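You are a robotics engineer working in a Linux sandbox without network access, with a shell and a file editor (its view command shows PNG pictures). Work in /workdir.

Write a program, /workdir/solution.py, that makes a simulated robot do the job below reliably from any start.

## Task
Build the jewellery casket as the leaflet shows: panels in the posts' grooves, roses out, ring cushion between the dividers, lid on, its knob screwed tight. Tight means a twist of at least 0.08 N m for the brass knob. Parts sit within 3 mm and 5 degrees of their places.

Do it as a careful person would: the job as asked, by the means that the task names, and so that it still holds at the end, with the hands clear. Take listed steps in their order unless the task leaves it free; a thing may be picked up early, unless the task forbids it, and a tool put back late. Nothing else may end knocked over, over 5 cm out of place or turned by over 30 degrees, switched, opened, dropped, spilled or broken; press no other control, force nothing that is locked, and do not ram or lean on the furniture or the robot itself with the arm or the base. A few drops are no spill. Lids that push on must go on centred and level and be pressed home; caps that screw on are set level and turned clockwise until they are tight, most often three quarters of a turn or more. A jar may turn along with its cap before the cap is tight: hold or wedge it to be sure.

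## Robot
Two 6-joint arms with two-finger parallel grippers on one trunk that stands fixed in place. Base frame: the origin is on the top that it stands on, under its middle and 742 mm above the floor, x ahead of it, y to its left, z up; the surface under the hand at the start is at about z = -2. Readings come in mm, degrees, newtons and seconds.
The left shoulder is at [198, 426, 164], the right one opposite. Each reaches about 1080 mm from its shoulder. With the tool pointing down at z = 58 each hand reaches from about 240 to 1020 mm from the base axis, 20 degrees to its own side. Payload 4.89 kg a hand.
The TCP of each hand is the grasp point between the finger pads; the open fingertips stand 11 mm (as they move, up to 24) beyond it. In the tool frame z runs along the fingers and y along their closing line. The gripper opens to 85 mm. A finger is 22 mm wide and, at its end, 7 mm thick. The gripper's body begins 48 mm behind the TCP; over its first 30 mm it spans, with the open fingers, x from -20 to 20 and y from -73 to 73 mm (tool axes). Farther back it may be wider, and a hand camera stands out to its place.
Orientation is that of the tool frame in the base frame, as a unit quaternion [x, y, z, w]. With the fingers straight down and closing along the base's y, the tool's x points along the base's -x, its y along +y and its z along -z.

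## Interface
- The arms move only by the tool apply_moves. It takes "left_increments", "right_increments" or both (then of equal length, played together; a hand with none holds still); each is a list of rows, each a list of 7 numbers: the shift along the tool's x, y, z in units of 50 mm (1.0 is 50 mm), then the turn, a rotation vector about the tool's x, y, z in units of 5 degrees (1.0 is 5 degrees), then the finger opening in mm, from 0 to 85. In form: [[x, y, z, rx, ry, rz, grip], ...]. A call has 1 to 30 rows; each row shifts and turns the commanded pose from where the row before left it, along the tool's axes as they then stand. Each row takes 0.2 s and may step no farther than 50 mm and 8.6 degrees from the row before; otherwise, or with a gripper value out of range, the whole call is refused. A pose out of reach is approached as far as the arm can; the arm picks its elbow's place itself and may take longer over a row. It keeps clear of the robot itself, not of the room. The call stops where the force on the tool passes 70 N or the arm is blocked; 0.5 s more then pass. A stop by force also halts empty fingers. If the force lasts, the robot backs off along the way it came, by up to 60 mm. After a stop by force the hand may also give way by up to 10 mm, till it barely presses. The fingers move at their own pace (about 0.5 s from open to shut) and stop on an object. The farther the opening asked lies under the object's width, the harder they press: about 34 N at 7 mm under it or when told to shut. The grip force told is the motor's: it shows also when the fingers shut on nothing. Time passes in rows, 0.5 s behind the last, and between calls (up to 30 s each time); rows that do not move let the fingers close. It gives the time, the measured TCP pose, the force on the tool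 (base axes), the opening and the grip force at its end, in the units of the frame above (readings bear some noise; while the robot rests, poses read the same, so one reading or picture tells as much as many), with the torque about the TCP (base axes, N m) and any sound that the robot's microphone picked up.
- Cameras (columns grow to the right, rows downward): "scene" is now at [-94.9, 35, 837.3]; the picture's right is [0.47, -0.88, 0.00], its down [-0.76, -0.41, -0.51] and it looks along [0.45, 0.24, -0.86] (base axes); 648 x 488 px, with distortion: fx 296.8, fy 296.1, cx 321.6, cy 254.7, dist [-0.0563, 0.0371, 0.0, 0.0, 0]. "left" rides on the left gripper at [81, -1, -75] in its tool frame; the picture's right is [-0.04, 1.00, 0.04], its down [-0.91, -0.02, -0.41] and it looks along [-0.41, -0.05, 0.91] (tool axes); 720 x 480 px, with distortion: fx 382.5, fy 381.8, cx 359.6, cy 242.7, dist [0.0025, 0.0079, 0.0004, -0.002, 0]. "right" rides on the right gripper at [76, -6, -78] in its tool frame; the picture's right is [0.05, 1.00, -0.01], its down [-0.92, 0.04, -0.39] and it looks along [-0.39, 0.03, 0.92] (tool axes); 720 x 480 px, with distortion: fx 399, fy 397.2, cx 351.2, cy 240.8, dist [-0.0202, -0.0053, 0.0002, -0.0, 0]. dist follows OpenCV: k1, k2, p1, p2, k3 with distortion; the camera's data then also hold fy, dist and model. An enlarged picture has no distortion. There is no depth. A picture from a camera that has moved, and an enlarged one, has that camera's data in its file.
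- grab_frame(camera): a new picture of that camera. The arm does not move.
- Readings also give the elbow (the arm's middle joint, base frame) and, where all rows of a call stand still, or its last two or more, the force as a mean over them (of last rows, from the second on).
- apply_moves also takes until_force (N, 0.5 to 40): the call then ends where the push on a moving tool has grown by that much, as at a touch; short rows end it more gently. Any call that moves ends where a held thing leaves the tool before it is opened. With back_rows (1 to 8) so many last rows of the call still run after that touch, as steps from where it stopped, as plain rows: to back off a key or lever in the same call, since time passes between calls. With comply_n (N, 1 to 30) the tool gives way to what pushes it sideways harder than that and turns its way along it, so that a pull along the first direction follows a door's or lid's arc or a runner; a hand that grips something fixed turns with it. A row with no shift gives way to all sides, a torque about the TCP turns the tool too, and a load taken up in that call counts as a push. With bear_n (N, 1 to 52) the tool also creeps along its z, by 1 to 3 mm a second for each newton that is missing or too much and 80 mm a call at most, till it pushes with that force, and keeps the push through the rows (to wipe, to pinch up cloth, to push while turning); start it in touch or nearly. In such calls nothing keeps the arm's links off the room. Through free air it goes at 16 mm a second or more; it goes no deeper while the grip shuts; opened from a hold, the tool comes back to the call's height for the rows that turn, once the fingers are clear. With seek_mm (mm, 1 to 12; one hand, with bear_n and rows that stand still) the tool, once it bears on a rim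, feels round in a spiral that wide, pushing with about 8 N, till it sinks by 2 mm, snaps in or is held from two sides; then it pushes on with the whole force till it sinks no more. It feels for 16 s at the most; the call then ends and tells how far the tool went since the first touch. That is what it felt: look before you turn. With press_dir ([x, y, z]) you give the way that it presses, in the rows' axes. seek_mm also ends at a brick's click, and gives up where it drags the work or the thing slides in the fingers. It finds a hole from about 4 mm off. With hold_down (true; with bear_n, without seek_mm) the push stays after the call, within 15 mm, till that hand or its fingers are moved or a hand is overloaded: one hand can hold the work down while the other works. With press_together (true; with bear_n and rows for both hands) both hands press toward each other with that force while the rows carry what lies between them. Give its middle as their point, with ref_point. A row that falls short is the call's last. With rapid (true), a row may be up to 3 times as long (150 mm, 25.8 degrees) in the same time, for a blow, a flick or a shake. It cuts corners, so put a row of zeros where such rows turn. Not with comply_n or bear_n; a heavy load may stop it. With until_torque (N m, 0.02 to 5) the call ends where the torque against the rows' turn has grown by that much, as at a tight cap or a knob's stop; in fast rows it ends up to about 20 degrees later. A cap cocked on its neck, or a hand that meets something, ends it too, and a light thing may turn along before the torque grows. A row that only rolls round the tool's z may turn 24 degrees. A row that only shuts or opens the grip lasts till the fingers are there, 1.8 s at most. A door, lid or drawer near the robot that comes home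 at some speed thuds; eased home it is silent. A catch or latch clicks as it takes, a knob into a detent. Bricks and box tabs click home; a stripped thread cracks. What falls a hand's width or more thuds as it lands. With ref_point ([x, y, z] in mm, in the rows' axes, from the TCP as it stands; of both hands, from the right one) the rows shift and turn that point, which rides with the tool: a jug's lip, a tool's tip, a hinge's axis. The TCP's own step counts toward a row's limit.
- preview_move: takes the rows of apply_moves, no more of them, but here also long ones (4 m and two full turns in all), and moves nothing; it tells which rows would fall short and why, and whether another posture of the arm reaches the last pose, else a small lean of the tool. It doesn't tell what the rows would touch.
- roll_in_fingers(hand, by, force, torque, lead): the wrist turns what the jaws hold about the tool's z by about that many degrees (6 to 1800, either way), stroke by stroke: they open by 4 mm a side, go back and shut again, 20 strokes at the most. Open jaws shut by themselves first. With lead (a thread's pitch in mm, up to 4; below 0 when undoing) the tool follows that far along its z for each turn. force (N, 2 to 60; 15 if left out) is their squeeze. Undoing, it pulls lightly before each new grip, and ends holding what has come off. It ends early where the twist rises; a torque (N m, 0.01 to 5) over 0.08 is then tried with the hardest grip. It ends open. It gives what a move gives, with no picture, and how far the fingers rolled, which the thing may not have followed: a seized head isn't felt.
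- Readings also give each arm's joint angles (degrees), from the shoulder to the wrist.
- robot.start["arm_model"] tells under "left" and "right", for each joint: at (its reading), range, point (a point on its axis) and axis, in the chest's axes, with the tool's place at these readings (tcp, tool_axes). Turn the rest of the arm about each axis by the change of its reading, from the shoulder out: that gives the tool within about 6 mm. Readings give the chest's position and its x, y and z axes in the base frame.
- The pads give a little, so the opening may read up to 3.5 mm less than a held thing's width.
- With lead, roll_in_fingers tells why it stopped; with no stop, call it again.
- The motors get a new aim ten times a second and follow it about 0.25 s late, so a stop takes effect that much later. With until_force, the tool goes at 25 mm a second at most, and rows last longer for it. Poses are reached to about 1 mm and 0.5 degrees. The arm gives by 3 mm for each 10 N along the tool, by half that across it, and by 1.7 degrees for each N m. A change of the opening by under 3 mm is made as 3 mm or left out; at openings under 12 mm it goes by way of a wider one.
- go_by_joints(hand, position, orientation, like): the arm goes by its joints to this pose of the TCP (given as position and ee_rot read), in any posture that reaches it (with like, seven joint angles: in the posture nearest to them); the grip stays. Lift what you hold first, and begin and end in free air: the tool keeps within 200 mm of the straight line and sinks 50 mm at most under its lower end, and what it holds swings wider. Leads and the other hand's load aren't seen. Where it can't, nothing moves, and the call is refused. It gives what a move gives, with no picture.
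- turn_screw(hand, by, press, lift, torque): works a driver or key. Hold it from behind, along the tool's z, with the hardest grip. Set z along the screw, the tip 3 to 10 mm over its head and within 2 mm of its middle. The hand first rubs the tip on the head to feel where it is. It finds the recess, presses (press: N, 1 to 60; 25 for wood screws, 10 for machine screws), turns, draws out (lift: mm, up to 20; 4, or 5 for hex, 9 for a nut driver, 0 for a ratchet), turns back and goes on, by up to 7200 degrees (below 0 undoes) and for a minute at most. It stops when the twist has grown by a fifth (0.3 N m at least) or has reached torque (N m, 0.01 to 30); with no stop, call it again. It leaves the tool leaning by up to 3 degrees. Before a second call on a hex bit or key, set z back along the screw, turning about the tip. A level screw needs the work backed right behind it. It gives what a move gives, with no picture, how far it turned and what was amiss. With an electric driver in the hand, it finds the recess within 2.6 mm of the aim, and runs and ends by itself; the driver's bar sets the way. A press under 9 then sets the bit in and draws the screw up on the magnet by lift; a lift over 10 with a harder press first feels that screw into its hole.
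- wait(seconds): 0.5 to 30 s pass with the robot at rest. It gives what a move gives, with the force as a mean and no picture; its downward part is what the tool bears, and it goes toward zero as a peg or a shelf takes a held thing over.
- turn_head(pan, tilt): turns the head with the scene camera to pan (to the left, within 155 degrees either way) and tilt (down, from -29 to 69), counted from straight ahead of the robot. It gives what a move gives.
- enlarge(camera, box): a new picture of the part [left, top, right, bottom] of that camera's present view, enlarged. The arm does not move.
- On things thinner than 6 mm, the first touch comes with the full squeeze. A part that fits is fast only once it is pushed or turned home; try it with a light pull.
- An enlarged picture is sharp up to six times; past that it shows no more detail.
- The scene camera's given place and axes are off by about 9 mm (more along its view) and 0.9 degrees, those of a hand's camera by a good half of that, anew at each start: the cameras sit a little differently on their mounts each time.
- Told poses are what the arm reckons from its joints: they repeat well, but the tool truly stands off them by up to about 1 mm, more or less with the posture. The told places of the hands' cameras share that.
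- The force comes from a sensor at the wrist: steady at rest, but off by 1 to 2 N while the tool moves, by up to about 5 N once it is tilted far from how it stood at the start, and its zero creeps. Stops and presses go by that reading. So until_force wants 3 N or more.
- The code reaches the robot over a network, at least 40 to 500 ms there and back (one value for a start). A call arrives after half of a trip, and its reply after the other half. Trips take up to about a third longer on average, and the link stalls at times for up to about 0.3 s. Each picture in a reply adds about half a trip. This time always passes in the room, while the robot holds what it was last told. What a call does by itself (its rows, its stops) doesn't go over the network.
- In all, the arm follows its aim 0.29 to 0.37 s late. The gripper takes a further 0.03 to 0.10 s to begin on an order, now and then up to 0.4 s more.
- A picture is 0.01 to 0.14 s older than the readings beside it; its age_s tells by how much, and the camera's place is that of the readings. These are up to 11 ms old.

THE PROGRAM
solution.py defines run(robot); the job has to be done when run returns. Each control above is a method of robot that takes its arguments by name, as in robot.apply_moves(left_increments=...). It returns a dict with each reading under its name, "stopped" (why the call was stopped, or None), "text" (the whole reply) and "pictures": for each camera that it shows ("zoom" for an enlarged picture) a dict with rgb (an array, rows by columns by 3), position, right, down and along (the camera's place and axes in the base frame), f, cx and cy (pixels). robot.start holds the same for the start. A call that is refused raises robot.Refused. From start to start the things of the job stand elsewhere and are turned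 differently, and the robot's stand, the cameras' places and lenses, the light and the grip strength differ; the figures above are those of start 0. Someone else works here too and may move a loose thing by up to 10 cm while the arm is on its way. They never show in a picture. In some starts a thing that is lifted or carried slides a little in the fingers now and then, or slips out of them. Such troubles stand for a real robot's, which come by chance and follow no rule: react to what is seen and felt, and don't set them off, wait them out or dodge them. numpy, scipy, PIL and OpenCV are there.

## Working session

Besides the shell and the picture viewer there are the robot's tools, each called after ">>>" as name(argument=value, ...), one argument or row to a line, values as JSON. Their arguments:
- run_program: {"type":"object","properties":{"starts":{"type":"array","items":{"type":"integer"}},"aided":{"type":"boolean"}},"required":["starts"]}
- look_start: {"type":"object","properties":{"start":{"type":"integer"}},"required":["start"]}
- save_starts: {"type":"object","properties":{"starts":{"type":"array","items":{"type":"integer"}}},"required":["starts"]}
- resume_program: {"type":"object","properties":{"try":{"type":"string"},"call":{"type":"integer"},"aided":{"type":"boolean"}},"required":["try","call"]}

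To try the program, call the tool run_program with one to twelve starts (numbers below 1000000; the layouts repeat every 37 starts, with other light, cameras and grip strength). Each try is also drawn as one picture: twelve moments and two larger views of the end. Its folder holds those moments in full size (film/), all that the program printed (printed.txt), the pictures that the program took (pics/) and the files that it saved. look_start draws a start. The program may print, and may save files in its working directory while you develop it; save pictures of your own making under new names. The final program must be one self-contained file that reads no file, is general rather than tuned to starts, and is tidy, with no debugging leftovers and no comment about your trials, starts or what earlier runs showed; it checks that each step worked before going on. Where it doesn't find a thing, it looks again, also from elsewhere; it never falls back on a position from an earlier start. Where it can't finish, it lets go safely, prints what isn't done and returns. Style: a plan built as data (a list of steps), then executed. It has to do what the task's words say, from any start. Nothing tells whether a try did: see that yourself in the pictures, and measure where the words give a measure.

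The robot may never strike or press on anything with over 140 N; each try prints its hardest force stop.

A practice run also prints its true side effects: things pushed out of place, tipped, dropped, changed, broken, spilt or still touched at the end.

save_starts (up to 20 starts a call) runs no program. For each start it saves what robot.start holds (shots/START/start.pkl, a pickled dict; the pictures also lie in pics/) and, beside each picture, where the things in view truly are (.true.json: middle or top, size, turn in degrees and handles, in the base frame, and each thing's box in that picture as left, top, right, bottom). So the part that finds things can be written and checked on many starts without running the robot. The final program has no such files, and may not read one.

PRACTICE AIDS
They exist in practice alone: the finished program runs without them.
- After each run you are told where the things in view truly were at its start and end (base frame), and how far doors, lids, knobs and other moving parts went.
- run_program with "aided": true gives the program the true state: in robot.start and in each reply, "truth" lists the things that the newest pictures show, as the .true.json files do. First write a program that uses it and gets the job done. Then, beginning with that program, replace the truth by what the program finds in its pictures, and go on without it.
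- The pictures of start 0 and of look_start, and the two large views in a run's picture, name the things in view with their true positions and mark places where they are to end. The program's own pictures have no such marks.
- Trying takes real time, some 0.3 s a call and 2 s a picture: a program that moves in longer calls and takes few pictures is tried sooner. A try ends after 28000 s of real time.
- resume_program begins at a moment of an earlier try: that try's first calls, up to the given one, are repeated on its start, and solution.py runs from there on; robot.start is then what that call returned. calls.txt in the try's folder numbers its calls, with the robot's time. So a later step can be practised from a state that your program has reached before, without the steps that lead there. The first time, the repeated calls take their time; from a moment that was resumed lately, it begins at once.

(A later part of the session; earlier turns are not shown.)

View /workdir/view/a.png

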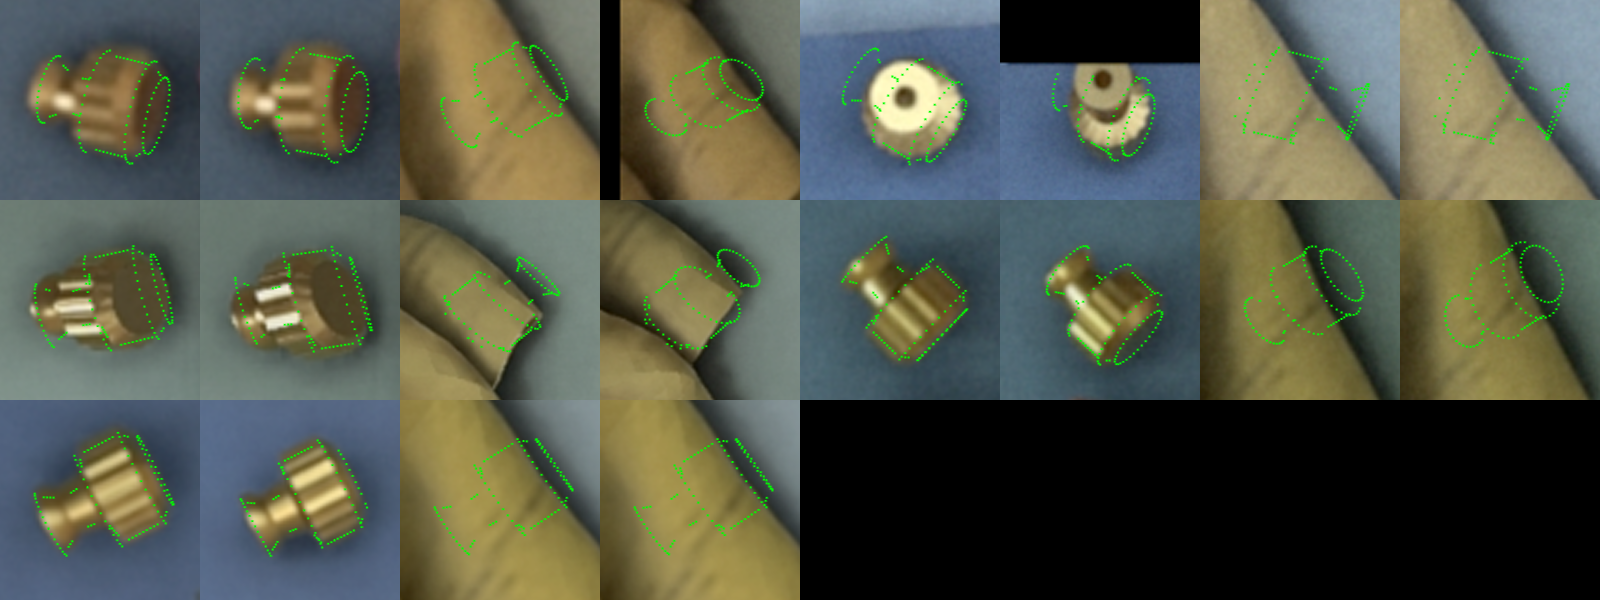

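```bash
cd /workdir && wc -l src/*.py && cat src/10_geometry.py src/20_kit.py
```

```text
  166 src/10_geometry.py
  232 src/20_kit.py
  204 src/30_vision.py
  222 src/40_finding.py
  109 src/45_fallen.py
  168 src/50_arm.py
  381 src/60_bench.py
  499 src/70_builder.py
 1981 total
"""Builds the jewellery casket as its leaflet shows.

The hand camera is first calibrated on the lid's inlay. The parts are then found in a survey of
the work board, measured closely by fitting their edges, and put in place one by one under
force guard. PLAN lists the steps; each is checked by touch and by sight before the next.
Lengths are in mm, angles in degrees, poses are 4 x 4 matrices in the base frame.
"""
import itertools
from dataclasses import dataclass
from functools import cache, cached_property

import cv2
import numpy as np
from scipy import ndimage
from scipy.optimize import least_squares
from scipy.spatial.transform import Rotation

X, Y, Z = np.eye(3)
SQUARE = np.array([[1.0, 1.0], [-1.0, 1.0], [-1.0, -1.0], [1.0, -1.0]])
CUBE = np.array(list(itertools.product((-1.0, 1.0), repeat=3)))


class Trouble(Exception):
    """A step did not go as it should; the step is tried anew after a fresh look."""


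# ---------------------------------------------------------------------------- geometry

def shift(x=0.0, y=0.0, z=0.0):
    pose = np.eye(4)
    pose[:3, 3] = x, y, z
    return pose


def turn(axis, degrees=1.0):
    pose = np.eye(4)
    pose[:3, :3] = cv2.Rodrigues(np.radians(np.asarray(axis, float) * degrees))[0]
    return pose


def motion(six):
    """The pose for a shift and a rotation vector."""
    return shift(*six[:3]) @ turn(six[3:6])


def six_of(pose):
    return np.r_[pose[:3, 3], Rotation.from_matrix(pose[:3, :3]).as_rotvec(degrees=True)]


def trued(pose):
    """The pose rid of rounding errors."""
    return motion(six_of(pose))


def frame(origin, z_axis, x_hint):
    """The pose at origin with this z axis, and its x axis as near to x_hint as can be."""
    z_axis = unit(z_axis)
    y_axis = unit(np.cross(z_axis, x_hint))
    pose = shift(*origin)
    pose[:3, :3] = np.column_stack([np.cross(y_axis, z_axis), y_axis, z_axis])
    return pose


def inverse(pose):
    back = np.eye(4)
    back[:3, :3] = pose[:3, :3].T
    back[:3, 3] = -pose[:3, 3] @ pose[:3, :3]
    return back


def carry(pose, points):
    return np.asarray(points, float) @ pose[:3, :3].T + pose[:3, 3]


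def length(vectors):
    return np.linalg.norm(vectors, axis=-1)


def unit(vectors):
    vectors = np.asarray(vectors, float)
    return vectors / np.maximum(length(vectors), 1e-9)[..., None]


def dot(a, b):
    return (a * b).sum(-1)


def heading(vector):
    return np.degrees(np.arctan2(vector[1], vector[0]))


def angle_between(a, b):
    return np.degrees(np.arccos(np.clip(dot(unit(a), unit(b)), -1, 1)))


def wrapped(degrees):
    return (degrees + 180) % 360 - 180


def apart(a, b):
    """Distance and angle between two poses."""
    six = six_of(inverse(a) @ b)
    return length(six[:3]), length(six[3:])


def raised(pose, height):
    return shift(z=height) @ pose


def twisted(pose, pivot, degrees):
    """The pose turned about the upright line through the pivot."""
    return shift(*pivot) @ turn(Z, degrees) @ shift(*-pivot) @ pose


def pointing_down(position, yaw):
    """The tool pose with the fingers straight down and the tool's x at this heading."""
    return shift(*position) @ turn(Z, yaw) @ turn(X, 180)


@dataclass
class Box:
    pose: np.ndarray
    half: np.ndarray

    @staticmethod
    def between(a, b):
        a, b = np.asarray(a, float), np.asarray(b, float)
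        return Box(shift(*(a + b) / 2), np.abs(b - a) / 2)

    def moved(self, pose):
        return Box(pose @ self.pose, self.half)

    def grown(self, margin):
        return Box(self.pose, self.half + margin)

    def corners(self):
        return carry(self.pose, CUBE * self.half)

    def skin(self, step):
        """Points spread over the surface."""
        axes = [np.linspace(-1, 1, int(np.ceil(2 * half / step)) + 1) for half in self.half]
        grid = np.stack(np.meshgrid(*axes), -1).reshape(-1, 3)
        return carry(self.pose, grid[np.abs(grid).max(1) > 0.999] * self.half)

    def distance(self, points):
        """Distance of points from the surface, below zero inside."""
        out = np.abs(carry(inverse(self.pose), points)) - self.half
        return length(np.maximum(out, 0)) + np.minimum(out.max(-1), 0)

    def hides(self, eye, points):
        """Which of the points have this box between them and the eye."""
        back = inverse(self.pose)
        eye = carry(back, eye)
        rays = carry(back, points) - eye
        rays[rays == 0] = 1e-9
        low, high = (-self.half - eye) / rays, (self.half - eye) / rays
        enter, leave = np.minimum(low, high).max(-1), np.maximum(low, high).min(-1)
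        return (enter < leave) & (enter < 1) & (leave > 0)


def clearance(points, boxes, enough=15.0):
    """The least distance of the points from the boxes, capped at enough."""
    middle = (points.min(0) + points.max(0)) / 2
    radius = length(points - middle).max()
    near = [box for box in boxes if box.distance(middle) < radius + enough]
    return min([enough] + [box.distance(points).min() for box in near])
# ---------------------------------------------------------------------------- the kit
# The parts' proportions; the kit's true size is measured as one scale factor.
# Each part's frame lies in the middle of its foot, z up as it stands in the casket.

SIZE = {
    "plinth": (199.0, 143.0, 24.6),
    "post": (17.8, 17.8, 62.6),
    "long panel": (148.0, 3.87, 49.5),
    "short panel": (92.6, 3.87, 49.5),
    "divider": (96.9, 3.87, 33.7),
    "cushion": (36.6, 95.0, 29.5),
    "lid": (190.7, 135.0, 13.9),
    "knob": (23.8, 23.8, 25.7),
}
PANELS = ("long panel", "short panel")
BOARDS = PANELS + ("divider",)
TENON, TENON_LENGTH = 10.0, 13.0
GROOVE, GROOVE_DEPTH = 4.9, 4.4
DECK, DECK_SIZE = 18.3, (192.6, 137.0)
SOCKET, SOCKET_AT = 11.0, (79.47, 51.63)
PAD_EDGES, PAD_HALF_WIDTH = (19.66, 24.07, 69.76), 48.3
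LID_PLUG, INLAY, STUD, STUD_LENGTH = 5.9, (169.44, 59.98), 4.8, 7.9
LID_REST = 9.9
KNOB_PROFILE = ((15.8, 0), (10.0, 5.0), (11.0, 10.0), (23.8, 11.8), (23.8, 22.5), (17.8, 25.7))    # diameter, height

# The work board, in the frame in which the plinth lies on it: +y runs toward the leaflet.
BOARD, BOARD_MIDDLE, BOARD_THICKNESS = (675.0, 308.0), (0.0, -39.7), 9.0
HOLDERS = [(x, -144.0) for x in (-77.4, -25.8, 25.8, 77.4)]
SLOTS = [(x, -154.2 + 45.75 * n) for x in (-260.2, -196.9) for n in range(6)]
FITTINGS = (    # x, y, width, depth, height
    [(x, y, 27.5, 27.5, 13.5) for x, y in HOLDERS]
    + [(x, y + side, 11.5, 9.0, 10.0) for x, y in SLOTS for side in (-6.8, 6.8)]
    + [(x, 29.0, 8.0, 79.0, LID_REST) for x in (175.0, 274.0)])

ANY, DARKER, PALER = range(3)    # how the picture changes outward across an edge


class Shape:
    """A part as solid boxes and as points along its edges."""

    def __init__(self, scale):
        self.scale = scale
        self.boxes = []
        self.edges = np.zeros((0, 17))

    def box(self, a, b):
        self.boxes.append(Box.between(np.multiply(a, self.scale), np.multiply(b, self.scale)))

    def add(self, shape, pose):
        edges = shape.edges.copy()
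        edges[:, :15] = (edges[:, :15].reshape(-1, 3) @ pose[:3, :3].T).reshape(-1, 15)
        edges[:, :3] += pose[:3, 3]
        self.edges = np.vstack([self.edges, edges])
        self.boxes += [box.moved(pose) for box in shape.boxes]

    def edge(self, a, b, face, other, radius, step, change=ANY, outward=None):
        """An edge from a to b between two faces with these normals, rounded by radius."""
        a, b = np.asarray(a, float), np.asarray(b, float)
        span = length(b - a)
        trim = min(radius + 0.8, span / 2) / span
        at = np.linspace(trim, 1 - trim, int(np.ceil(span * (1 - 2 * trim) / step)) + 1)
        outward = other if outward is None else outward
        rest = np.r_[unit(b - a), face, other, outward, radius * self.scale, change]
        rows = [np.r_[(a + (b - a) * t) * self.scale, rest] for t in at]
        self.edges = np.vstack([self.edges, rows])

    def rim(self, corners, z, face, radius, step, change=ANY, flat=False):
        """The edges round a level polygon; what lies left of its run is inside."""
        for a, b in zip(corners, np.roll(corners, -1, 0)):
            side = unit([b[1] - a[1], a[0] - b[0], 0])
            self.edge([*a, z], [*b, z], face, face if flat else side, radius, step, change, side)

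    def prism(self, corners, low, high, radius, step):
        corners = np.asarray(corners, float)
        self.rim(corners, high, Z, radius, step)
        self.rim(corners, low, -Z, radius, step)
        runs = np.roll(corners, -1, 0) - corners
        sides = unit(np.c_[runs[:, 1], -runs[:, 0], np.zeros(len(runs))])
        for corner, before, after in zip(corners, np.roll(sides, 1, 0), sides):
            if np.cross(before, after)[2] > 0:
                self.edge([*corner, low], [*corner, high], before, after, radius, 2 * step)

    def block(self, width, depth, low, high, radius, step):
        self.box((-width / 2, -depth / 2, low), (width / 2, depth / 2, high))
        self.prism(SQUARE * (width / 2, depth / 2), low, high, radius, step)

    def ring(self, diameter, z, upper, lower):
        """A circular edge between two faces whose normals rise by these angles."""
        for degrees in range(0, 360, 10):
            out, along = turn(Z, degrees)[:3, :2].T
            faces = [out * np.cos(rise) + Z * np.sin(rise) for rise in np.radians([upper, lower])]
            point = out * diameter / 2 + Z * z
            self.edge(point - along / 2, point + along / 2, *faces, 0, 1)


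def post_shape(shape):
    """The grooves open toward +x and +y."""
    half, top = SIZE["post"][0] / 2, SIZE["post"][2]
    lip, floor = GROOVE / 2, half - GROOVE_DEPTH
    shape.prism([(-half, -half), (half, -half), (half, -lip), (floor, -lip), (floor, lip),
                 (half, lip), (half, half), (lip, half), (lip, floor), (-lip, floor),
                 (-lip, half), (-half, half)], TENON_LENGTH, top, 0.4, 1.5)
    for a, b in (((-half, -half), (floor, floor)), ((-half, -half), (half, -lip)),
                 ((-half, -half), (-lip, half)), ((lip, lip), (half, half))):
        shape.box((*a, TENON_LENGTH), (*b, top))
    shape.block(TENON, TENON, 0, TENON_LENGTH + 1, 0.8, 1.5)


def plinth_shape(shape):
    width, depth, top = SIZE["plinth"]
    deck = np.divide(DECK_SIZE, 2)
    shape.box((-width / 2, -depth / 2, 0), (width / 2, depth / 2, 5))
    shape.box((*-deck, 0), (*deck, DECK))
    for corner in SQUARE:
        shape.rim(corner * SOCKET_AT + SQUARE[::-1] * SOCKET / 2, DECK, Z, 0.4, 2, DARKER)
    inner, near, far = PAD_EDGES
    for a, b in ((-far, -near), (-inner, inner), (near, far)):
        shape.box((a, -PAD_HALF_WIDTH, DECK), (b, PAD_HALF_WIDTH, top))
        shape.rim(SQUARE * ((b - a) / 2, PAD_HALF_WIDTH) + ((a + b) / 2, 0), top, Z, 1.0, 4, PALER)


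def lid_shape(shape):
    width, depth, top = SIZE["lid"]
    shape.block(width, depth, LID_PLUG, top, 2.0, 8)
    plug = np.subtract(SOCKET_AT, 3)
    shape.box((*-plug, 0), (*plug, LID_PLUG))
    shape.box((-STUD / 2, -STUD / 2, top), (STUD / 2, STUD / 2, top + STUD_LENGTH))
    shape.rim(SQUARE * INLAY / 2, top, Z, 0, 2, DARKER, flat=True)


def knob_shape(shape):
    profile = np.divide(KNOB_PROFILE, (2, 1))
    rises = [-90] + [heading((up, -out)) for out, up in np.diff(profile, axis=0)] + [90]
    for (radius, z), lower, upper in zip(profile, rises, rises[1:]):
        if upper > lower:
            shape.ring(2 * radius, z, upper, lower)
    for (a, low), (b, high), rise in zip(profile, profile[1:], rises[1:]):
        for x, y in np.multiply(((0.46, 0.19), (0.35, 0.35), (0.19, 0.46)), a + b):
            shape.box((-x, -y, low), (x, y, high))
        for degrees in range(0, 360, 20):
            faces = [(turn(Z, degrees + aside) @ turn(Y, -rise))[:3, 0] for aside in (-10, 10)]
            shape.edge(*carry(turn(Z, degrees), [(a, 0, low), (b, 0, high)]), *faces, 1.0, 1.0)


def shape_of(kind, scale):
    shape = Shape(scale)
    special = {"post": post_shape, "plinth": plinth_shape, "lid": lid_shape, "knob": knob_shape}
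    if kind in special:
        special[kind](shape)
    else:
        width, depth, top = SIZE[kind]
        shape.block(width, depth, 0, top, 4.0 if kind == "cushion" else 0.4, 3)
    return shape


def seats_of(kind, scale):
    """The places of a kind of part on the plinth, each as the list of poses that are right for it.

    A panel's roses face its +y."""
    x, y = np.multiply(SOCKET_AT, scale)
    deck, walls = DECK * scale, (DECK + SIZE["post"][2] - TENON_LENGTH) * scale
    if kind == "post":
        return [[shift(i * x, j * y, deck - TENON_LENGTH * scale) @ turn(Z, 180 + 90 * n)]
                for n, (i, j) in enumerate(SQUARE)]
    if kind == "long panel":
        return [[turn(Z, yaw) @ shift(0, y, deck)] for yaw in (0, 180)]
    if kind == "short panel":
        return [[turn(Z, yaw) @ shift(0, x, deck)] for yaw in (90, 270)]
    slot = (PAD_EDGES[0] + PAD_EDGES[1]) / 2 * scale
    spots = {"divider": [shift(-slot, 0, deck) @ turn(Z, 90), shift(slot, 0, deck) @ turn(Z, 90)],
             "cushion": [shift(z=SIZE["plinth"][2] * scale)],
             "lid": [shift(z=walls - LID_PLUG * scale)],
             "knob": [shift(z=walls + (SIZE["lid"][2] - LID_PLUG) * scale)]}[kind]
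    return [[spot @ turn(Z, yaw) for yaw in range(0, 360, 30 if kind == "knob" else 180)]
            for spot in spots]


@dataclass(eq=False)
class Part:
    kind: str
    shape: Shape
    pose: np.ndarray

    @property
    def size(self):
        return np.multiply(SIZE[self.kind], self.shape.scale)

    @property
    def middle(self):
        return carry(self.pose, Z * self.size[2] / 2)

    @property
    def top(self):
        return carry(self.pose, Z * self.size[2])

    @property
    def tilt(self):
        return angle_between(self.pose[:3, 2], Z)

    @property
    def body(self):
        """The part without tenon or plug, in its own frame."""
        low = {"post": TENON_LENGTH, "lid": LID_PLUG, "knob": KNOB_PROFILE[3][1]}.get(self.kind, 0) * self.shape.scale
        return Box.between((*-self.size[:2] / 2, low), self.size * (0.5, 0.5, 1))

    def at(self, pose):
        return Part(self.kind, self.shape, pose)

    def boxes(self):
        return [box.moved(self.pose) for box in self.shape.boxes]

    def hull(self):
        return Box(self.pose @ shift(z=self.size[2] / 2), self.size / 2)


# ---------------------------------------------------------------------------- the gripper

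def tip_reach(opening):
    """How far the fingertips stand beyond the TCP: the fingers swing on 57 mm links."""
    return np.sqrt(57.0 ** 2 - (opening / 2 - 5.5) ** 2) - 33.0


def finger_boxes(opening):
    tip, gap = tip_reach(opening), opening / 2
    pieces = ((11, 0, 7, 0, 38), (8, 7, 13.5, 6, 45), (15, 0, 20, 36, 60), (19, 3, 38, 47, 75))
    return [Box.between((-half, side * (gap + inner), tip - start), (half, side * (gap + outer), tip - end))
            for half, inner, outer, start, end in pieces for side in (-1, 1)]


HAND_BOXES = [Box.between((-20, -73, -78), (20, 73, -48)),      # links
              Box.between((-45, -55, -290), (45, 55, -75)),     # body and wrist
              Box.between((45, -35, -115), (108, 35, -62))]     # camera
```

```bash
cd /workdir && cat src/50_arm.py
```

```text
# ---------------------------------------------------------------------------- the arm

WRIST, SIDE_STEP, KNUCKLE = 242.0, 134.0, 100.0    # links from the TCP back to the forearm
WIDE_OPEN = 85.0


def line(start, goal, step, twist=7.0):
    """Evenly spaced poses after start, up to goal."""
    six = six_of(inverse(start) @ goal)
    count = int(np.ceil(max(length(six[:3]) / step, length(six[3:]) / twist, 1e-6)))
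    return [start @ motion(six * n / count) for n in range(1, count + 1)]


class Arm:
    """One arm with its camera. aim is the pose that the robot was last told to take."""

    def __init__(self, robot, side):
        start = robot.start
        self.robot, self.side = robot, side
        self.handedness = 1 if side == "left" else -1
        self.shoulder = np.add(start["arm_model"][side]["point"][0], start["chest position"])
        self.read(start)
        self.aim, self.asked = self.pose, min(self.opening, WIDE_OPEN)
        told = View(start["pictures"][side], None, self.opening).told
        self.lens = Lens(inverse(self.pose) @ told, np.eye(4))

    def read(self, reply):
        self.pose = shift(*reply[self.side + "_position"])
        self.pose[:3, :3] = Rotation.from_quat(reply[self.side + "_ee_rot"]).as_matrix()
        self.force = np.array(reply[self.side + "_ft_force"], float)
        self.moment = np.array(reply[self.side + "_moment"], float)
        self.opening = float(reply[self.side + "_gripper_width"])
        self.stopped = reply["stopped"]

    def neutral(self, position, direction):
        """The tool pose that points this way with the last joint in the middle of its range."""
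        wrist = position - WRIST * unit(direction) - self.shoulder
        aside = np.degrees(np.arcsin(min(1.0, SIDE_STEP / length(wrist[:2]))))
        across = turn(Z, heading(wrist) + self.handedness * aside)[:3, 1]
        return frame(position, direction, np.cross(across, direction))

    def roll(self, pose):
        return heading((inverse(self.neutral(pose[:3, 3], pose[:3, 2])) @ pose)[:3, 0])

    def reaches(self, pose):
        wrist = carry(pose, -WRIST * Z) - self.shoulder
        knuckle = wrist + KNUCKLE * self.neutral(pose[:3, 3], pose[:3, 2])[:3, 0]
        camera = carry(pose, (95, 0, -85)) - self.shoulder
        return (length(wrist[:2]) > 215 and 135 < length(knuckle) < 790 and (knuckle + self.shoulder)[2] > 125
                and abs(self.roll(pose)) < 168 and length([*camera[:2], max(camera[2], 0)]) > 150)

    def arc(self, start, goal, step, twist):
        """Poses from start to goal that swing round the shoulder and keep the last joint in range."""
        ends = []
        for pose in (start, goal):
            x, y, z = pose[:3, 3] - self.shoulder
            ends.append(np.r_[heading((x, y)), np.hypot(x, y), z, self.roll(pose), pose[:3, 2]])
        fine = [self.neutral(self.shoulder + carry(turn(Z, swing), (radius, 0, z)), way) @ turn(Z, roll)
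                for swing, radius, z, roll, *way in np.linspace(*ends, 241)]
        efforts = [max(np.divide(apart(a, b), (step, twist))) for a, b in zip(fine[::8], fine[8::8])]
        total = np.r_[0, np.cumsum(efforts)]
        marks = np.linspace(0, total[-1], int(total[-1]) + 2)[1:-1]
        return [fine[round(8 * np.interp(mark, total, range(len(total))))] for mark in marks] + [goal]

    def rows(self, poses):
        steps = [six_of(inverse(a) @ b) for a, b in zip([self.aim] + poses, poses)]
        return [[*map(float, six / (50, 50, 50, 5, 5, 5)), float(self.asked)] for six in steps]

    def can_follow(self, poses):
        some = poses[::-(len(poses) // 30 + 1)][::-1]
        text = self.robot.preview_move(**{self.side + "_increments": self.rows(some)})["text"]
        if "every row is in reach" not in text: log("preview", P(poses[-1]), text[:400])  #DEV
        return "every row is in reach" in text

    def can_reach(self, pose):
        """Whether the robot itself finds that the hand can come down to this pose, and a little past it."""
        start, end = (raised(each, 250 - each[2, 3]) for each in (self.aim, pose))
        past = shift(*3 * unit(self.shoulder[:2] - pose[:2, 3]), -4) @ pose
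        return self.can_follow([start] + self.arc(start, end, 100.0, 25.0) + line(end, past, 40.0))

    def follow(self, poses, **guard):
        """Moves through the poses; tells whether the guard (until_force or until_torque) ended it."""
        poses = [pose for a, b in zip([self.aim] + poses, poses) for pose in line(a, b, 49.0, 8.5)]
        for first in range(0, len(poses), 30):
            some = poses[first:first + 30]
            self.read(self.robot.apply_moves(**{self.side + "_increments": self.rows(some)}, **guard))
            self.aim = self.pose if self.stopped else trued(some[-1])
            if self.stopped and guard and "asked" in self.stopped:
                return True
            if self.stopped:
                raise Trouble("the arm stopped: " + self.stopped)
        return False

    def check_arrival(self, goal):
        distance, angle = apart(self.pose, goal)
        if distance > 4 or angle > 2:
            raise Trouble("the hand fell short of its aim")

    def fly(self, poses):
        """Moves through free air and comes to rest."""
        self.follow(poses + poses[-1:] * 2)
        self.check_arrival(poses[-1])
        self.aim = self.aim @ motion(six_of(inverse(self.aim) @ self.pose) / 2)

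    def glide(self, goal, step=25.0):
        self.fly(line(self.aim, goal, step))

    def rise(self, height, step=15.0):
        self.glide(raised(self.aim, height), step)

    def feel(self, goal, force, step):
        """Moves toward the goal; tells whether this much force stopped it on the way."""
        self.aim = self.pose
        start = self.pose  #DEV
        touched = self.follow(line(self.aim, goal, step, step / 2), until_force=force)
        self.aim = self.pose
        log("feel %.1f of %.1f" % (start[2, 3] - self.pose[2, 3], start[2, 3] - goal[2, 3]), touched, force, self.force, self.moment @ self.pose[:3, :3], six_of(inverse(goal) @ self.pose)[[0, 1, 4, 5]])  #DEV
        if not touched:
            self.check_arrival(goal)
        return touched

    def twist(self, pivot, degrees, torque):
        """Turns about the upright line through the pivot; tells whether this much torque stopped it."""
        self.aim = self.pose
        steps = np.linspace(0, degrees, int(abs(degrees)) + 2)[1:]
        start = self.pose  #DEV
        stopped = self.follow([twisted(self.pose, pivot, step) for step in steps], until_torque=torque)
        log("twist %.1f of %.1f" % (apart(start, self.pose)[1], degrees), stopped, self.force, self.moment)  #DEV
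        return stopped

    def screw(self, degrees, torque, lead):
        """Turns what lies between the fingers clockwise; tells whether this much torque stopped it."""
        self.read(self.robot.roll_in_fingers(hand=self.side, by=degrees, torque=torque, lead=lead))
        log("screw", six_of(inverse(self.aim) @ self.pose), self.force, self.opening)  #DEV
        self.aim, self.asked = self.pose, min(self.opening, WIDE_OPEN)
        if self.stopped and "asked" not in self.stopped:
            raise Trouble("the turning stopped: " + self.stopped)
        return bool(self.stopped)

    def settle(self, goal, miss):
        """Comes to rest at the goal so closely that miss(pose) is below one, if it can.

        The joints stick in small moves, so each try is a hop that stirs them all."""
        neutral = self.neutral(goal[:3, 3], goal[:3, 2])
        hop = shift(z=8) @ neutral @ motion((0, 0, 0, 1.0, 0, 1.8)) @ inverse(neutral)
        for tries in range(1, 12):
            self.follow([hop @ goal] * 2 + [goal] * 2)
            self.aim = goal @ motion(six_of(inverse(goal) @ self.pose) / min(tries + 0.5, 4))
            if miss(self.pose) < 0.9 + tries / 15:
                break
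        log("settle", tries, "%.2f" % miss(self.pose), six_of(inverse(goal) @ self.pose))  #DEV

    def grip(self, opening):
        self.asked = float(np.clip(opening, 0, WIDE_OPEN))
        self.follow([self.aim] * 3)

    def look(self):
        picture = self.robot.grab_frame(camera=self.side)["pictures"][self.side]
        return View(picture, self.lens, self.opening)

    def zoom(self, view, points):
        """An enlarged picture of these points in the present view."""
        pixels = np.clip(view.project(points), 0, view.size)
        low, high = pixels.min(0) - 12, pixels.max(0) + 12
        half = np.clip(((high - low) / view.size).max(), 1 / 6, 1) * view.size / 2
        middle = np.clip((low + high) / 2, half, view.size - half)
        box = [int(round(edge)) for edge in (*(middle - half), *(middle + half))]
        return View(self.robot.enlarge(camera=self.side, box=box)["pictures"]["zoom"], self.lens, self.opening)
```

```bash
cd /workdir && cat src/60_bench.py
```

```text
# ---------------------------------------------------------------------------- planning

@dataclass
class Handling:
    """How a kind of part is held. Of each list, the first choice is the best."""
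    width: float       # what the fingers span
    yaws: tuple        # headings of the tool's x on the part
    depths: tuple      # how far the fingertips reach below the part's top
    slides: tuple      # shifts of the fingers along the tool's x
    pitches: tuple     # leans of the tool about its closing line
    spares: tuple      # how much wider than the part the fingers open


@dataclass
class Joint:
    """How a kind of part goes into its seat."""
    guides: tuple      # the kinds of part that set its place along its x and along its y
    play: tuple        # how far off it may be along these and still go in
    entry: float       # how far it sinks from the seat's mouth
    above: float       # the height over the seat from which it comes down
    touch: float       # the force that tells that it has missed the mouth
    lead: float = 0    # how much lower one end is held, so that it goes in first


def both_ways(*values):
    return (0,) + tuple(sign * value for value in values for sign in (1, -1))


HANDLING = {
    "post": Handling(17.8, (0, 90, 180, 270), (24,), both_ways(4, 8), both_ways(8, 15, 30, 45, 60), (16, 9)),
    "long panel": Handling(3.9, (0, 180), (28, 20, 14, 9), both_ways(15, 30, 45), both_ways(15, 30), (14, 9)),
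    "short panel": Handling(3.9, (0, 180), (28, 20, 14, 9), both_ways(13, 26), both_ways(15, 30), (14, 9)),
    "divider": Handling(3.9, (0, 180), (18, 14, 10), both_ways(13, 26), both_ways(15, 30), (14, 9)),
    "cushion": Handling(36.6, (90, 270), (10,), (0,), both_ways(8, 15, 30), (14, 9)),
    "lid": Handling(STUD, (90, 270, 0, 180), (-0.8,), (0,), (0,), (12,)),
    "knob": Handling(23.8, tuple(range(0, 360, 30)), (15,), (0,), both_ways(15, 30), (16, 9)),
}
JOINTS = {
    "post": Joint(("plinth", "plinth"), (0.5, 0.5), TENON_LENGTH, 35, 3.5),
    "long panel": Joint(("post", "post"), (0.9, 0.5), 49.6, 72, 2.0, 5.0),
    "short panel": Joint(("post", "post"), (0.8, 0.5), 49.6, 72, 2.5, 5.0),
    "divider": Joint(("long panel", "plinth"), (1.2, 0.35), 6.3, 64, 2.5, 3.0),
    "cushion": Joint(("divider", "long panel"), (1.2, 1.5), 27.4, 58, 3.0),
    "lid": Joint(("short panel", "long panel"), (0.8, 0.8), LID_PLUG, 30, 2.5),
    "knob": Joint(("lid", "lid"), (0.5, 0.5), STUD_LENGTH, 30, 3.0),
}
PAD = 11.0    # from the fingertips to the middle of what the pads hold
HAND_POINTS = np.vstack([box.skin(14) for box in HAND_BOXES])


@cache
def hand_points(opening):
    return np.vstack([HAND_POINTS] + [box.skin(6) for box in finger_boxes(opening)])


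@dataclass
class Grasp:
    pose: np.ndarray    # of the tool, in the part's frame
    width: float
    opening: float
    pitch: float
    cost: float


def grasps_of(part):
    how = HANDLING[part.kind]
    width = how.width * part.shape.scale
    for yaw, depth, slide, pitch, spare in itertools.product(how.yaws, how.depths, how.slides, how.pitches, how.spares):
        pad = turn(Z, yaw) @ shift(slide, 0, part.size[2] - depth * part.shape.scale + PAD) @ turn(X, 180)
        cost = abs(pitch) / 10 + abs(slide) / 15 + (how.depths[0] - depth) / 6 + (how.spares[0] - spare) / 8
        yield Grasp(pad @ turn(Y, pitch) @ shift(z=PAD - tip_reach(width)), width, width + spare, pitch, cost)


@dataclass(eq=False)
class Seat:
    """A place in the casket: the poses that are right for it, in the plinth's frame, and its part."""
    kind: str
    poses: list
    part: Part = None


class Mouth:
    """Where an opening may lie, sideways of where it was seen, as the pecks at it have shown."""
    GRID = np.stack(np.meshgrid(*[np.linspace(-3, 3, 61)] * 2), -1)

    def __init__(self, play):
        self.play = play
        self.belief = (1 + length(self.GRID) ** 2 / 0.6) ** -2.5

    def admits(self, offset):
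        return ramp(self.play - np.abs(self.GRID - offset), -0.15, 0.15).prod(-1)

    def learn(self, offset, entered):
        chance = 0.01 + 0.9 * self.admits(offset)
        self.belief *= chance if entered else 1 - chance
        self.belief /= self.belief.sum()

    def best(self):
        odds = cv2.filter2D(self.belief, -1, self.admits(0), borderType=cv2.BORDER_CONSTANT)
        return self.GRID[np.unravel_index(odds.argmax(), odds.shape)]


@dataclass
class Move:
    """Takes a part to the goal pose: its seat, or with no seat a free spot where it stands upright."""
    part: Part
    grasp: Grasp
    goal: np.ndarray
    seat: Seat
    cost: float


class Bench:
    """What is known of the work board and the things on it."""

    def __init__(self, board, scale):
        self.board, self.scale, self.front = board, scale, heading(-board[:3, 1])
        self.shapes = {kind: shape_of(kind, scale) for kind in SIZE}
        self.plinth = self.part("plinth", board)
        self.seats = [Seat(kind, poses) for kind in HANDLING for poses in seats_of(kind, self.scale)]
        self.loose, self.lost = [], []    # the parts yet to be put in; those that went missing
        self.fittings = [Box(board @ shift(x * self.scale, y * self.scale), np.array([w / 2, d / 2, h]) * self.scale)
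                         for x, y, w, d, h in FITTINGS]
        self.holds = carry(board, [(x * self.scale, y * self.scale, 5) for x, y in HOLDERS + SLOTS])
        self.middle = board @ shift(*np.multiply(BOARD_MIDDLE, self.scale))
        self.half = np.multiply(BOARD, self.scale / 2)
        leaflet = self.middle @ shift(0, self.half[1] + 14, -BOARD_THICKNESS) @ turn(X, -25)
        self.surroundings = [Box.between((-900, -900, -100), (900, 900, 0)).moved(board),
                             Box.between((-340, 0, 0), (340, 150, 305)).moved(leaflet)]

    def part(self, kind, pose=None):
        return Part(kind, self.shapes[kind], pose)

    def placed(self, *kinds):
        return [seat.part for seat in self.seats if seat.part and seat.kind in (kinds or HANDLING)]

    def free_seats(self, kind):
        return [seat for seat in self.seats if seat.kind == kind and not seat.part]

    def parts(self, but=None):
        return [part for part in [self.plinth] + self.placed() + self.loose if part is not but]

    def boxes(self, but=None):
        return self.fittings + [box for part in self.parts(but) for box in part.boxes()]

    def place_in(self, seat, pose):
        """Of the poses that are right for the seat, the one that is nearest to this pose."""
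        return min(self.plinth.pose @ seat.poses, key=lambda right: apart(right, pose)[1])

    def seat_under(self, part):
        """The free seat that the part has entered, or None."""
        for seat in self.free_seats(part.kind):
            right = self.place_in(seat, part.pose)
            offset = part.middle - part.at(right).middle
            if length(offset[:2]) < 5 and -4 < offset[2] < JOINTS[part.kind].entry and apart(right, part.pose)[1] < 20:
                return seat
        return None

    def book(self, part):
        """Books the part as in place if it is; the knob need only stand on its stud."""
        if seat := self.seat_under(part):
            right = self.place_in(seat, part.pose)
            offset, angle = part.middle - part.at(right).middle, apart(right, part.pose)[1]
            log("INSPECT", part.kind, six_of(inverse(right) @ part.pose))  #DEV
            if part.tilt < 6 if part.kind == "knob" else length(offset) < 2.7 and angle < 4.5:
                seat.part = part
                self.loose.remove(part)
        return part not in self.loose

    def missing(self, kind):
        return len(self.free_seats(kind)) - sum(part.kind == kind for part in self.loose)

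    def track(self, views, starts, windows):
        """Follows the casket if it has been pushed: from these starts, its edges are fitted as one."""
        casket = Shape(self.scale)
        for part in [self.plinth] + self.placed():
            casket.add(part.shape, inverse(self.plinth.pose) @ part.pose)
        others = [box for part in self.loose for box in part.boxes()]
        fit = max(fit_edges(Part("plinth", casket, start), views, others, LEVEL, windows) for start in starts)
        log("track %.2f" % fit.score, six_of(inverse(self.plinth.pose) @ fit.pose))  #DEV
        if fit.score > 0.35:
            self.move_casket(fit.pose)

    def update(self, views):
        """Brings all up to date by views of the whole board."""
        pushed = find_plinth(Chart(self.plinth.pose, (460, 400), 2.0), views, self.scale)
        self.track(views, [self.plinth.pose] + ([] if pushed is None else [pushed]), (4.0, 2.0, 1.0, 0.5))
        for part in list(self.loose):
            fit = fit_edges(part, nearest(views, part.middle), self.boxes(part), ANY_WAY, (2.5, 1.2, 0.6))
            log("recheck", part.kind, "%.2f" % fit.score, six_of(inverse(part.pose) @ fit.pose))  #DEV
            if fit.score > 0.55:
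                part.pose = fit.pose
            else:
                self.forget(part)
        self.search(views)
        if not any(map(self.missing, HANDLING)):
            self.check_seats(views)

    def check_seats(self, views):
        """Frees the seats that are seen to have lost their parts."""
        for seat in self.seats:
            if seat.part in (self.placed("lid", "knob") or self.placed()):
                near, others = nearest(views, seat.part.middle), self.boxes(seat.part)
                if sum(view.shows(seat.part.top[None], others)[0] for view in near) >= 3:
                    fit = fit_edges(seat.part, near, others, ANY_WAY, (2.5, 1.2, 0.6))
                    log("reseat", seat.kind, "%.2f" % fit.score)  #DEV
                    if fit.score < 0.25:
                        self.lost.append(seat.part)
                        seat.part = None

    def forget(self, part):
        self.loose.remove(part)
        self.lost.append(part)

    def search(self, views):
        """Finds the missing parts: first those that stand on the board, then the others."""
        if self.missing("lid"):
            chart = Chart(raised(self.middle, LID_REST), (800, 440), 2.0)
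            if (pose := find_lid(chart, views, self.scale, self.plinth.boxes())) is not None:
                fit = fit_edges(self.part("lid", pose), views, (), ANY_WAY, (4.0, 2.0, 1.0, 0.5))
                log("lid", P(fit.pose), fit.score)  #DEV
                if fit.score > 0.55:
                    self.loose.append(self.part("lid", fit.pose))
        chart = Chart(self.middle @ shift(y=-25), 2 * self.half + (140, 80))
        for kind in ("cushion", "post", "long panel", "short panel", "divider", "knob"):
            if count := self.missing(kind):
                known = [box for part in self.parts() for box in part.boxes()]
                self.loose += find_standing(chart, views, self.part(kind), count, known)
        if any(map(self.missing, HANDLING)):
            self.find_fallen(chart, views)
        for part in self.loose:
            if part.kind in BOARDS + ("cushion",):
                part.pose = self.right_way_round(part, views)

    def find_fallen(self, chart, views):
        sketches = [Sketch(view) for view in views]
        region = Box.between((0, 0, -BOARD_THICKNESS), (*chart.cells, 100)).moved(chart.pose)
        edges = edges_in_space(sketches, region, self.boxes() + self.surroundings[1:])
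        guesses = [guess for kind in filter(self.missing, HANDLING) for guess in itertools.islice(
            (each for each in fallen_guesses(self.part(kind), chart, sketches, edges) if self.credible(each, views)), 36)]
        while guesses:
            others = self.boxes()
            fits = [fit_any_turn(guess, nearest(views, guess.middle), others, ANY_WAY, (3.0, 1.5, 0.7)) for guess in guesses]
            ranked = sorted(zip(fits, guesses), key=lambda pair: -pair[0].score - pair[1].size[0] / 600)
            guesses = [guess.at(fit.pose) for fit, guess in ranked if fit.score > 0.5 and self.credible(guess.at(fit.pose), views)]
            log("fallen", [(g.kind, round(float(f.score), 2), g.at(f.pose).middle.round().astype(int).tolist(), round(g.at(f.pose).tilt)) for f, g in ranked if self.credible(g.at(f.pose), views)][:1])  #DEV
            self.loose += guesses[:1]
            guesses = [guess for guess in guesses[1:] if self.missing(guess.kind) and self.credible(guess, views)]

    def credible(self, part, views):
        """Whether there is room for the part where it is thought to lie, and the board does not show there."""
        body = part.body.moved(part.pose)
        core = Box(body.pose, np.maximum(body.half - 3.5, 0.1)).skin(6)
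        if clearance(core, self.boxes()) < -0.5 or core[:, 2].min() < self.board[2, 3] - BOARD_THICKNESS:
            return False
        return colour_at(core, nearest(views, part.middle), brassy if part.kind == "knob" else unlike_board).mean() > 0.8

    def right_way_round(self, part, views):
        """Of the poses with the same outline: one with the roses where they are seen, and
        upright or else least turned from how the part last stood."""
        middle = shift(z=part.size[2] / 2)
        poses = part.pose @ middle @ FLIPS @ inverse(middle)
        if part.kind in PANELS:
            poses = poses[int(rose_side(part, views, self.boxes(part)) < 0)::2]
        lost = [other for other in self.lost if other.kind == part.kind and other.tilt < 45 < part.tilt < 135]
        if not lost:
            return max(poses, key=lambda pose: pose[2, 2])
        last = min(lost, key=lambda other: length((other.middle - part.middle)[:2]))
        return min(poses, key=lambda pose: apart(last.pose, pose)[1])

    def guide(self, kind, point):
        """The nearest part of this kind in the casket, and the pose that is right for it."""
        if kind == "plinth":
            return self.plinth, self.plinth.pose
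        seats = [seat for seat in self.seats if seat.kind == kind]
        seat = min(seats, key=lambda seat: length(seat.part.middle - point))
        return seat.part, self.place_in(seat, seat.part.pose)

    def contacts(self, move):
        """The corners of the part's foot at the seat's mouth, each with an axis and its guide there."""
        joint = JOINTS[move.part.kind]
        corners = np.c_[SQUARE * move.part.size[:2] / 2, np.full(4, joint.entry * self.scale)]
        return [(corner, axis, *self.guide(kind, carry(move.goal, corner)))
                for axis, kind in zip((X, Y), joint.guides) for corner in corners]

    def fitting_pose(self, move):
        """The pose in the seat that lies midway between the guides as they stand."""
        goal, rows, offsets = self.place_in(move.seat, move.goal), [], []
        for corner, axis, guide, right in self.contacts(move):
            offsets.append((carry(inverse(goal) @ guide.pose @ inverse(right) @ goal, corner) - corner) @ axis)
            rows.append([*axis[:2], np.radians(np.cross(corner, axis)[2])])
        x, y, yaw = np.linalg.lstsq(rows, offsets, rcond=None)[0]
        log("fitting", x, y, yaw, np.array(offsets))  #DEV
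        return goal @ shift(x, y) @ turn(Z, yaw)

    def move_casket(self, pose):
        change = pose @ inverse(self.plinth.pose)
        for part in [self.plinth] + self.placed():
            part.pose = trued(change @ part.pose)

    def overhang(self, point):
        """How far a point lies beyond the board's rim, where unknown things may stand."""
        return max(0, (np.abs(carry(inverse(self.middle), point)[:2]) - self.half).max())

    def awkwardness(self, arm, tool, opening, obstacles):
        """The cost of bringing the hand down to this pose; infinite if it cannot be done."""
        if angle_between(tool[:3, 2], -Z) > 65 or not all(arm.reaches(raised(tool, up)) for up in (0, 90)):
            return np.inf
        points = carry(tool, hand_points(round(opening)))
        room = clearance(np.vstack([points - Z, points + 15 * Z]), obstacles, 6.0)
        if room < 0:
            return np.inf
        return ((6 - room) ** 2 / 6 + self.overhang(carry(tool, (108, 0, -62))) / 25
                + abs(arm.roll(tool)) / 300 + angle_between(tool[:3, 2], -Z) ** 2 / 1500)

    def picks(self, arm, part):
        """The better grasps by which the part can be taken from where it is, the best first."""
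        obstacles = self.boxes(part) + self.surroundings
        grasps, least = [], np.inf
        for grasp in sorted(grasps_of(part), key=lambda grasp: grasp.cost):
            if grasp.cost > least + 2.5:
                break
            tool = part.pose @ grasp.pose
            grasp.cost += 8 * abs(tool[2, 1]) + self.awkwardness(arm, tool, grasp.opening, obstacles)
            if grasp.cost < np.inf and (grasp.cost >= least or arm.can_reach(tool)):
                least = min(least, grasp.cost)
                grasps.append(grasp)
        return sorted(grasps, key=lambda grasp: grasp.cost)

    def moves_to_seat(self, arm, part, grasps):
        obstacles = self.boxes(part) + self.surroundings
        short = {"cushion": 14, "lid": 2}.get(part.kind, 0)
        steepest = {"post": 30, "knob": 0}.get(part.kind, 15)
        for grasp in [grasp for grasp in grasps if abs(grasp.pitch) <= steepest][:24]:
            for seat in self.free_seats(part.kind):
                for goal in self.plinth.pose @ seat.poses:
                    tool = raised(goal @ grasp.pose, short)
                    swing = abs(arm.roll(tool) - arm.roll(part.pose @ grasp.pose))
                    outward = length(carry(inverse(self.plinth.pose) @ tool, 80 * X)[:2])
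                    cost = self.awkwardness(arm, tool, grasp.width + 10, obstacles)
                    yield Move(part, grasp, goal, seat, grasp.cost + cost + swing / 400 + outward / 100)

    def free_spots(self, arm, part):
        """Poses in which the part can stand on the board and be taken straight up, the roomiest first."""
        obstacles, skin = self.boxes(part), part.at(np.eye(4)).hull().skin(8)
        grid = itertools.product(*[np.arange(25 - half, half - 25, 15) for half in self.half])
        places = carry(self.middle, [(x, y, 5) for x, y in grid])
        room = np.min([box.distance(places) for box in obstacles], 0)
        merit = np.minimum(room, 45) - length(places - part.middle) / 40
        for place in places[np.argsort(-merit)[:80]]:
            if length((place - arm.shoulder)[:2]) < 250:
                continue
            for yaw in range(0, 360, 30):
                pose = shift(*place - 5 * Z) @ turn(Z, heading(self.board[:3, 0]) + yaw)
                points = carry(pose, skin)
                if clearance(points, obstacles) > 12 and not any(map(self.overhang, part.at(pose).hull().corners())):
                    yield pose

    def moves_aside(self, arm, part, grasps):
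        obstacles = self.boxes(part) + self.surroundings
        moves = (Move(part, grasp, goal, None,
                      grasp.cost + self.awkwardness(arm, goal @ grasp.pose, grasp.opening, obstacles))
                 for goal in self.free_spots(arm, part) for grasp in grasps[:6])
        return itertools.islice((move for move in moves if move.cost < np.inf), 25)

    def plan(self, arm, parts):
        """The best move of one of these parts: to a seat, or else to where it can be gripped anew."""
        picks = [(part, grasps) for part in parts if (grasps := self.picks(arm, part))]
        for planner in (self.moves_to_seat, self.moves_aside):
            if move := best_of(arm, [move for part, grasps in picks for move in planner(arm, part, grasps)]):
                return move
        raise Trouble("there is no room to grip the " + parts[0].kind)


def best_of(arm, moves):
    """The cheapest of the moves that the arm can make, or None."""
    for move in sorted(moves, key=lambda move: move.cost)[:40]:
        ends = (pose @ move.grasp.pose for pose in (move.part.pose, move.goal))
        if move.cost < np.inf and all(map(arm.can_reach, ends)):
            return move
    return None
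```

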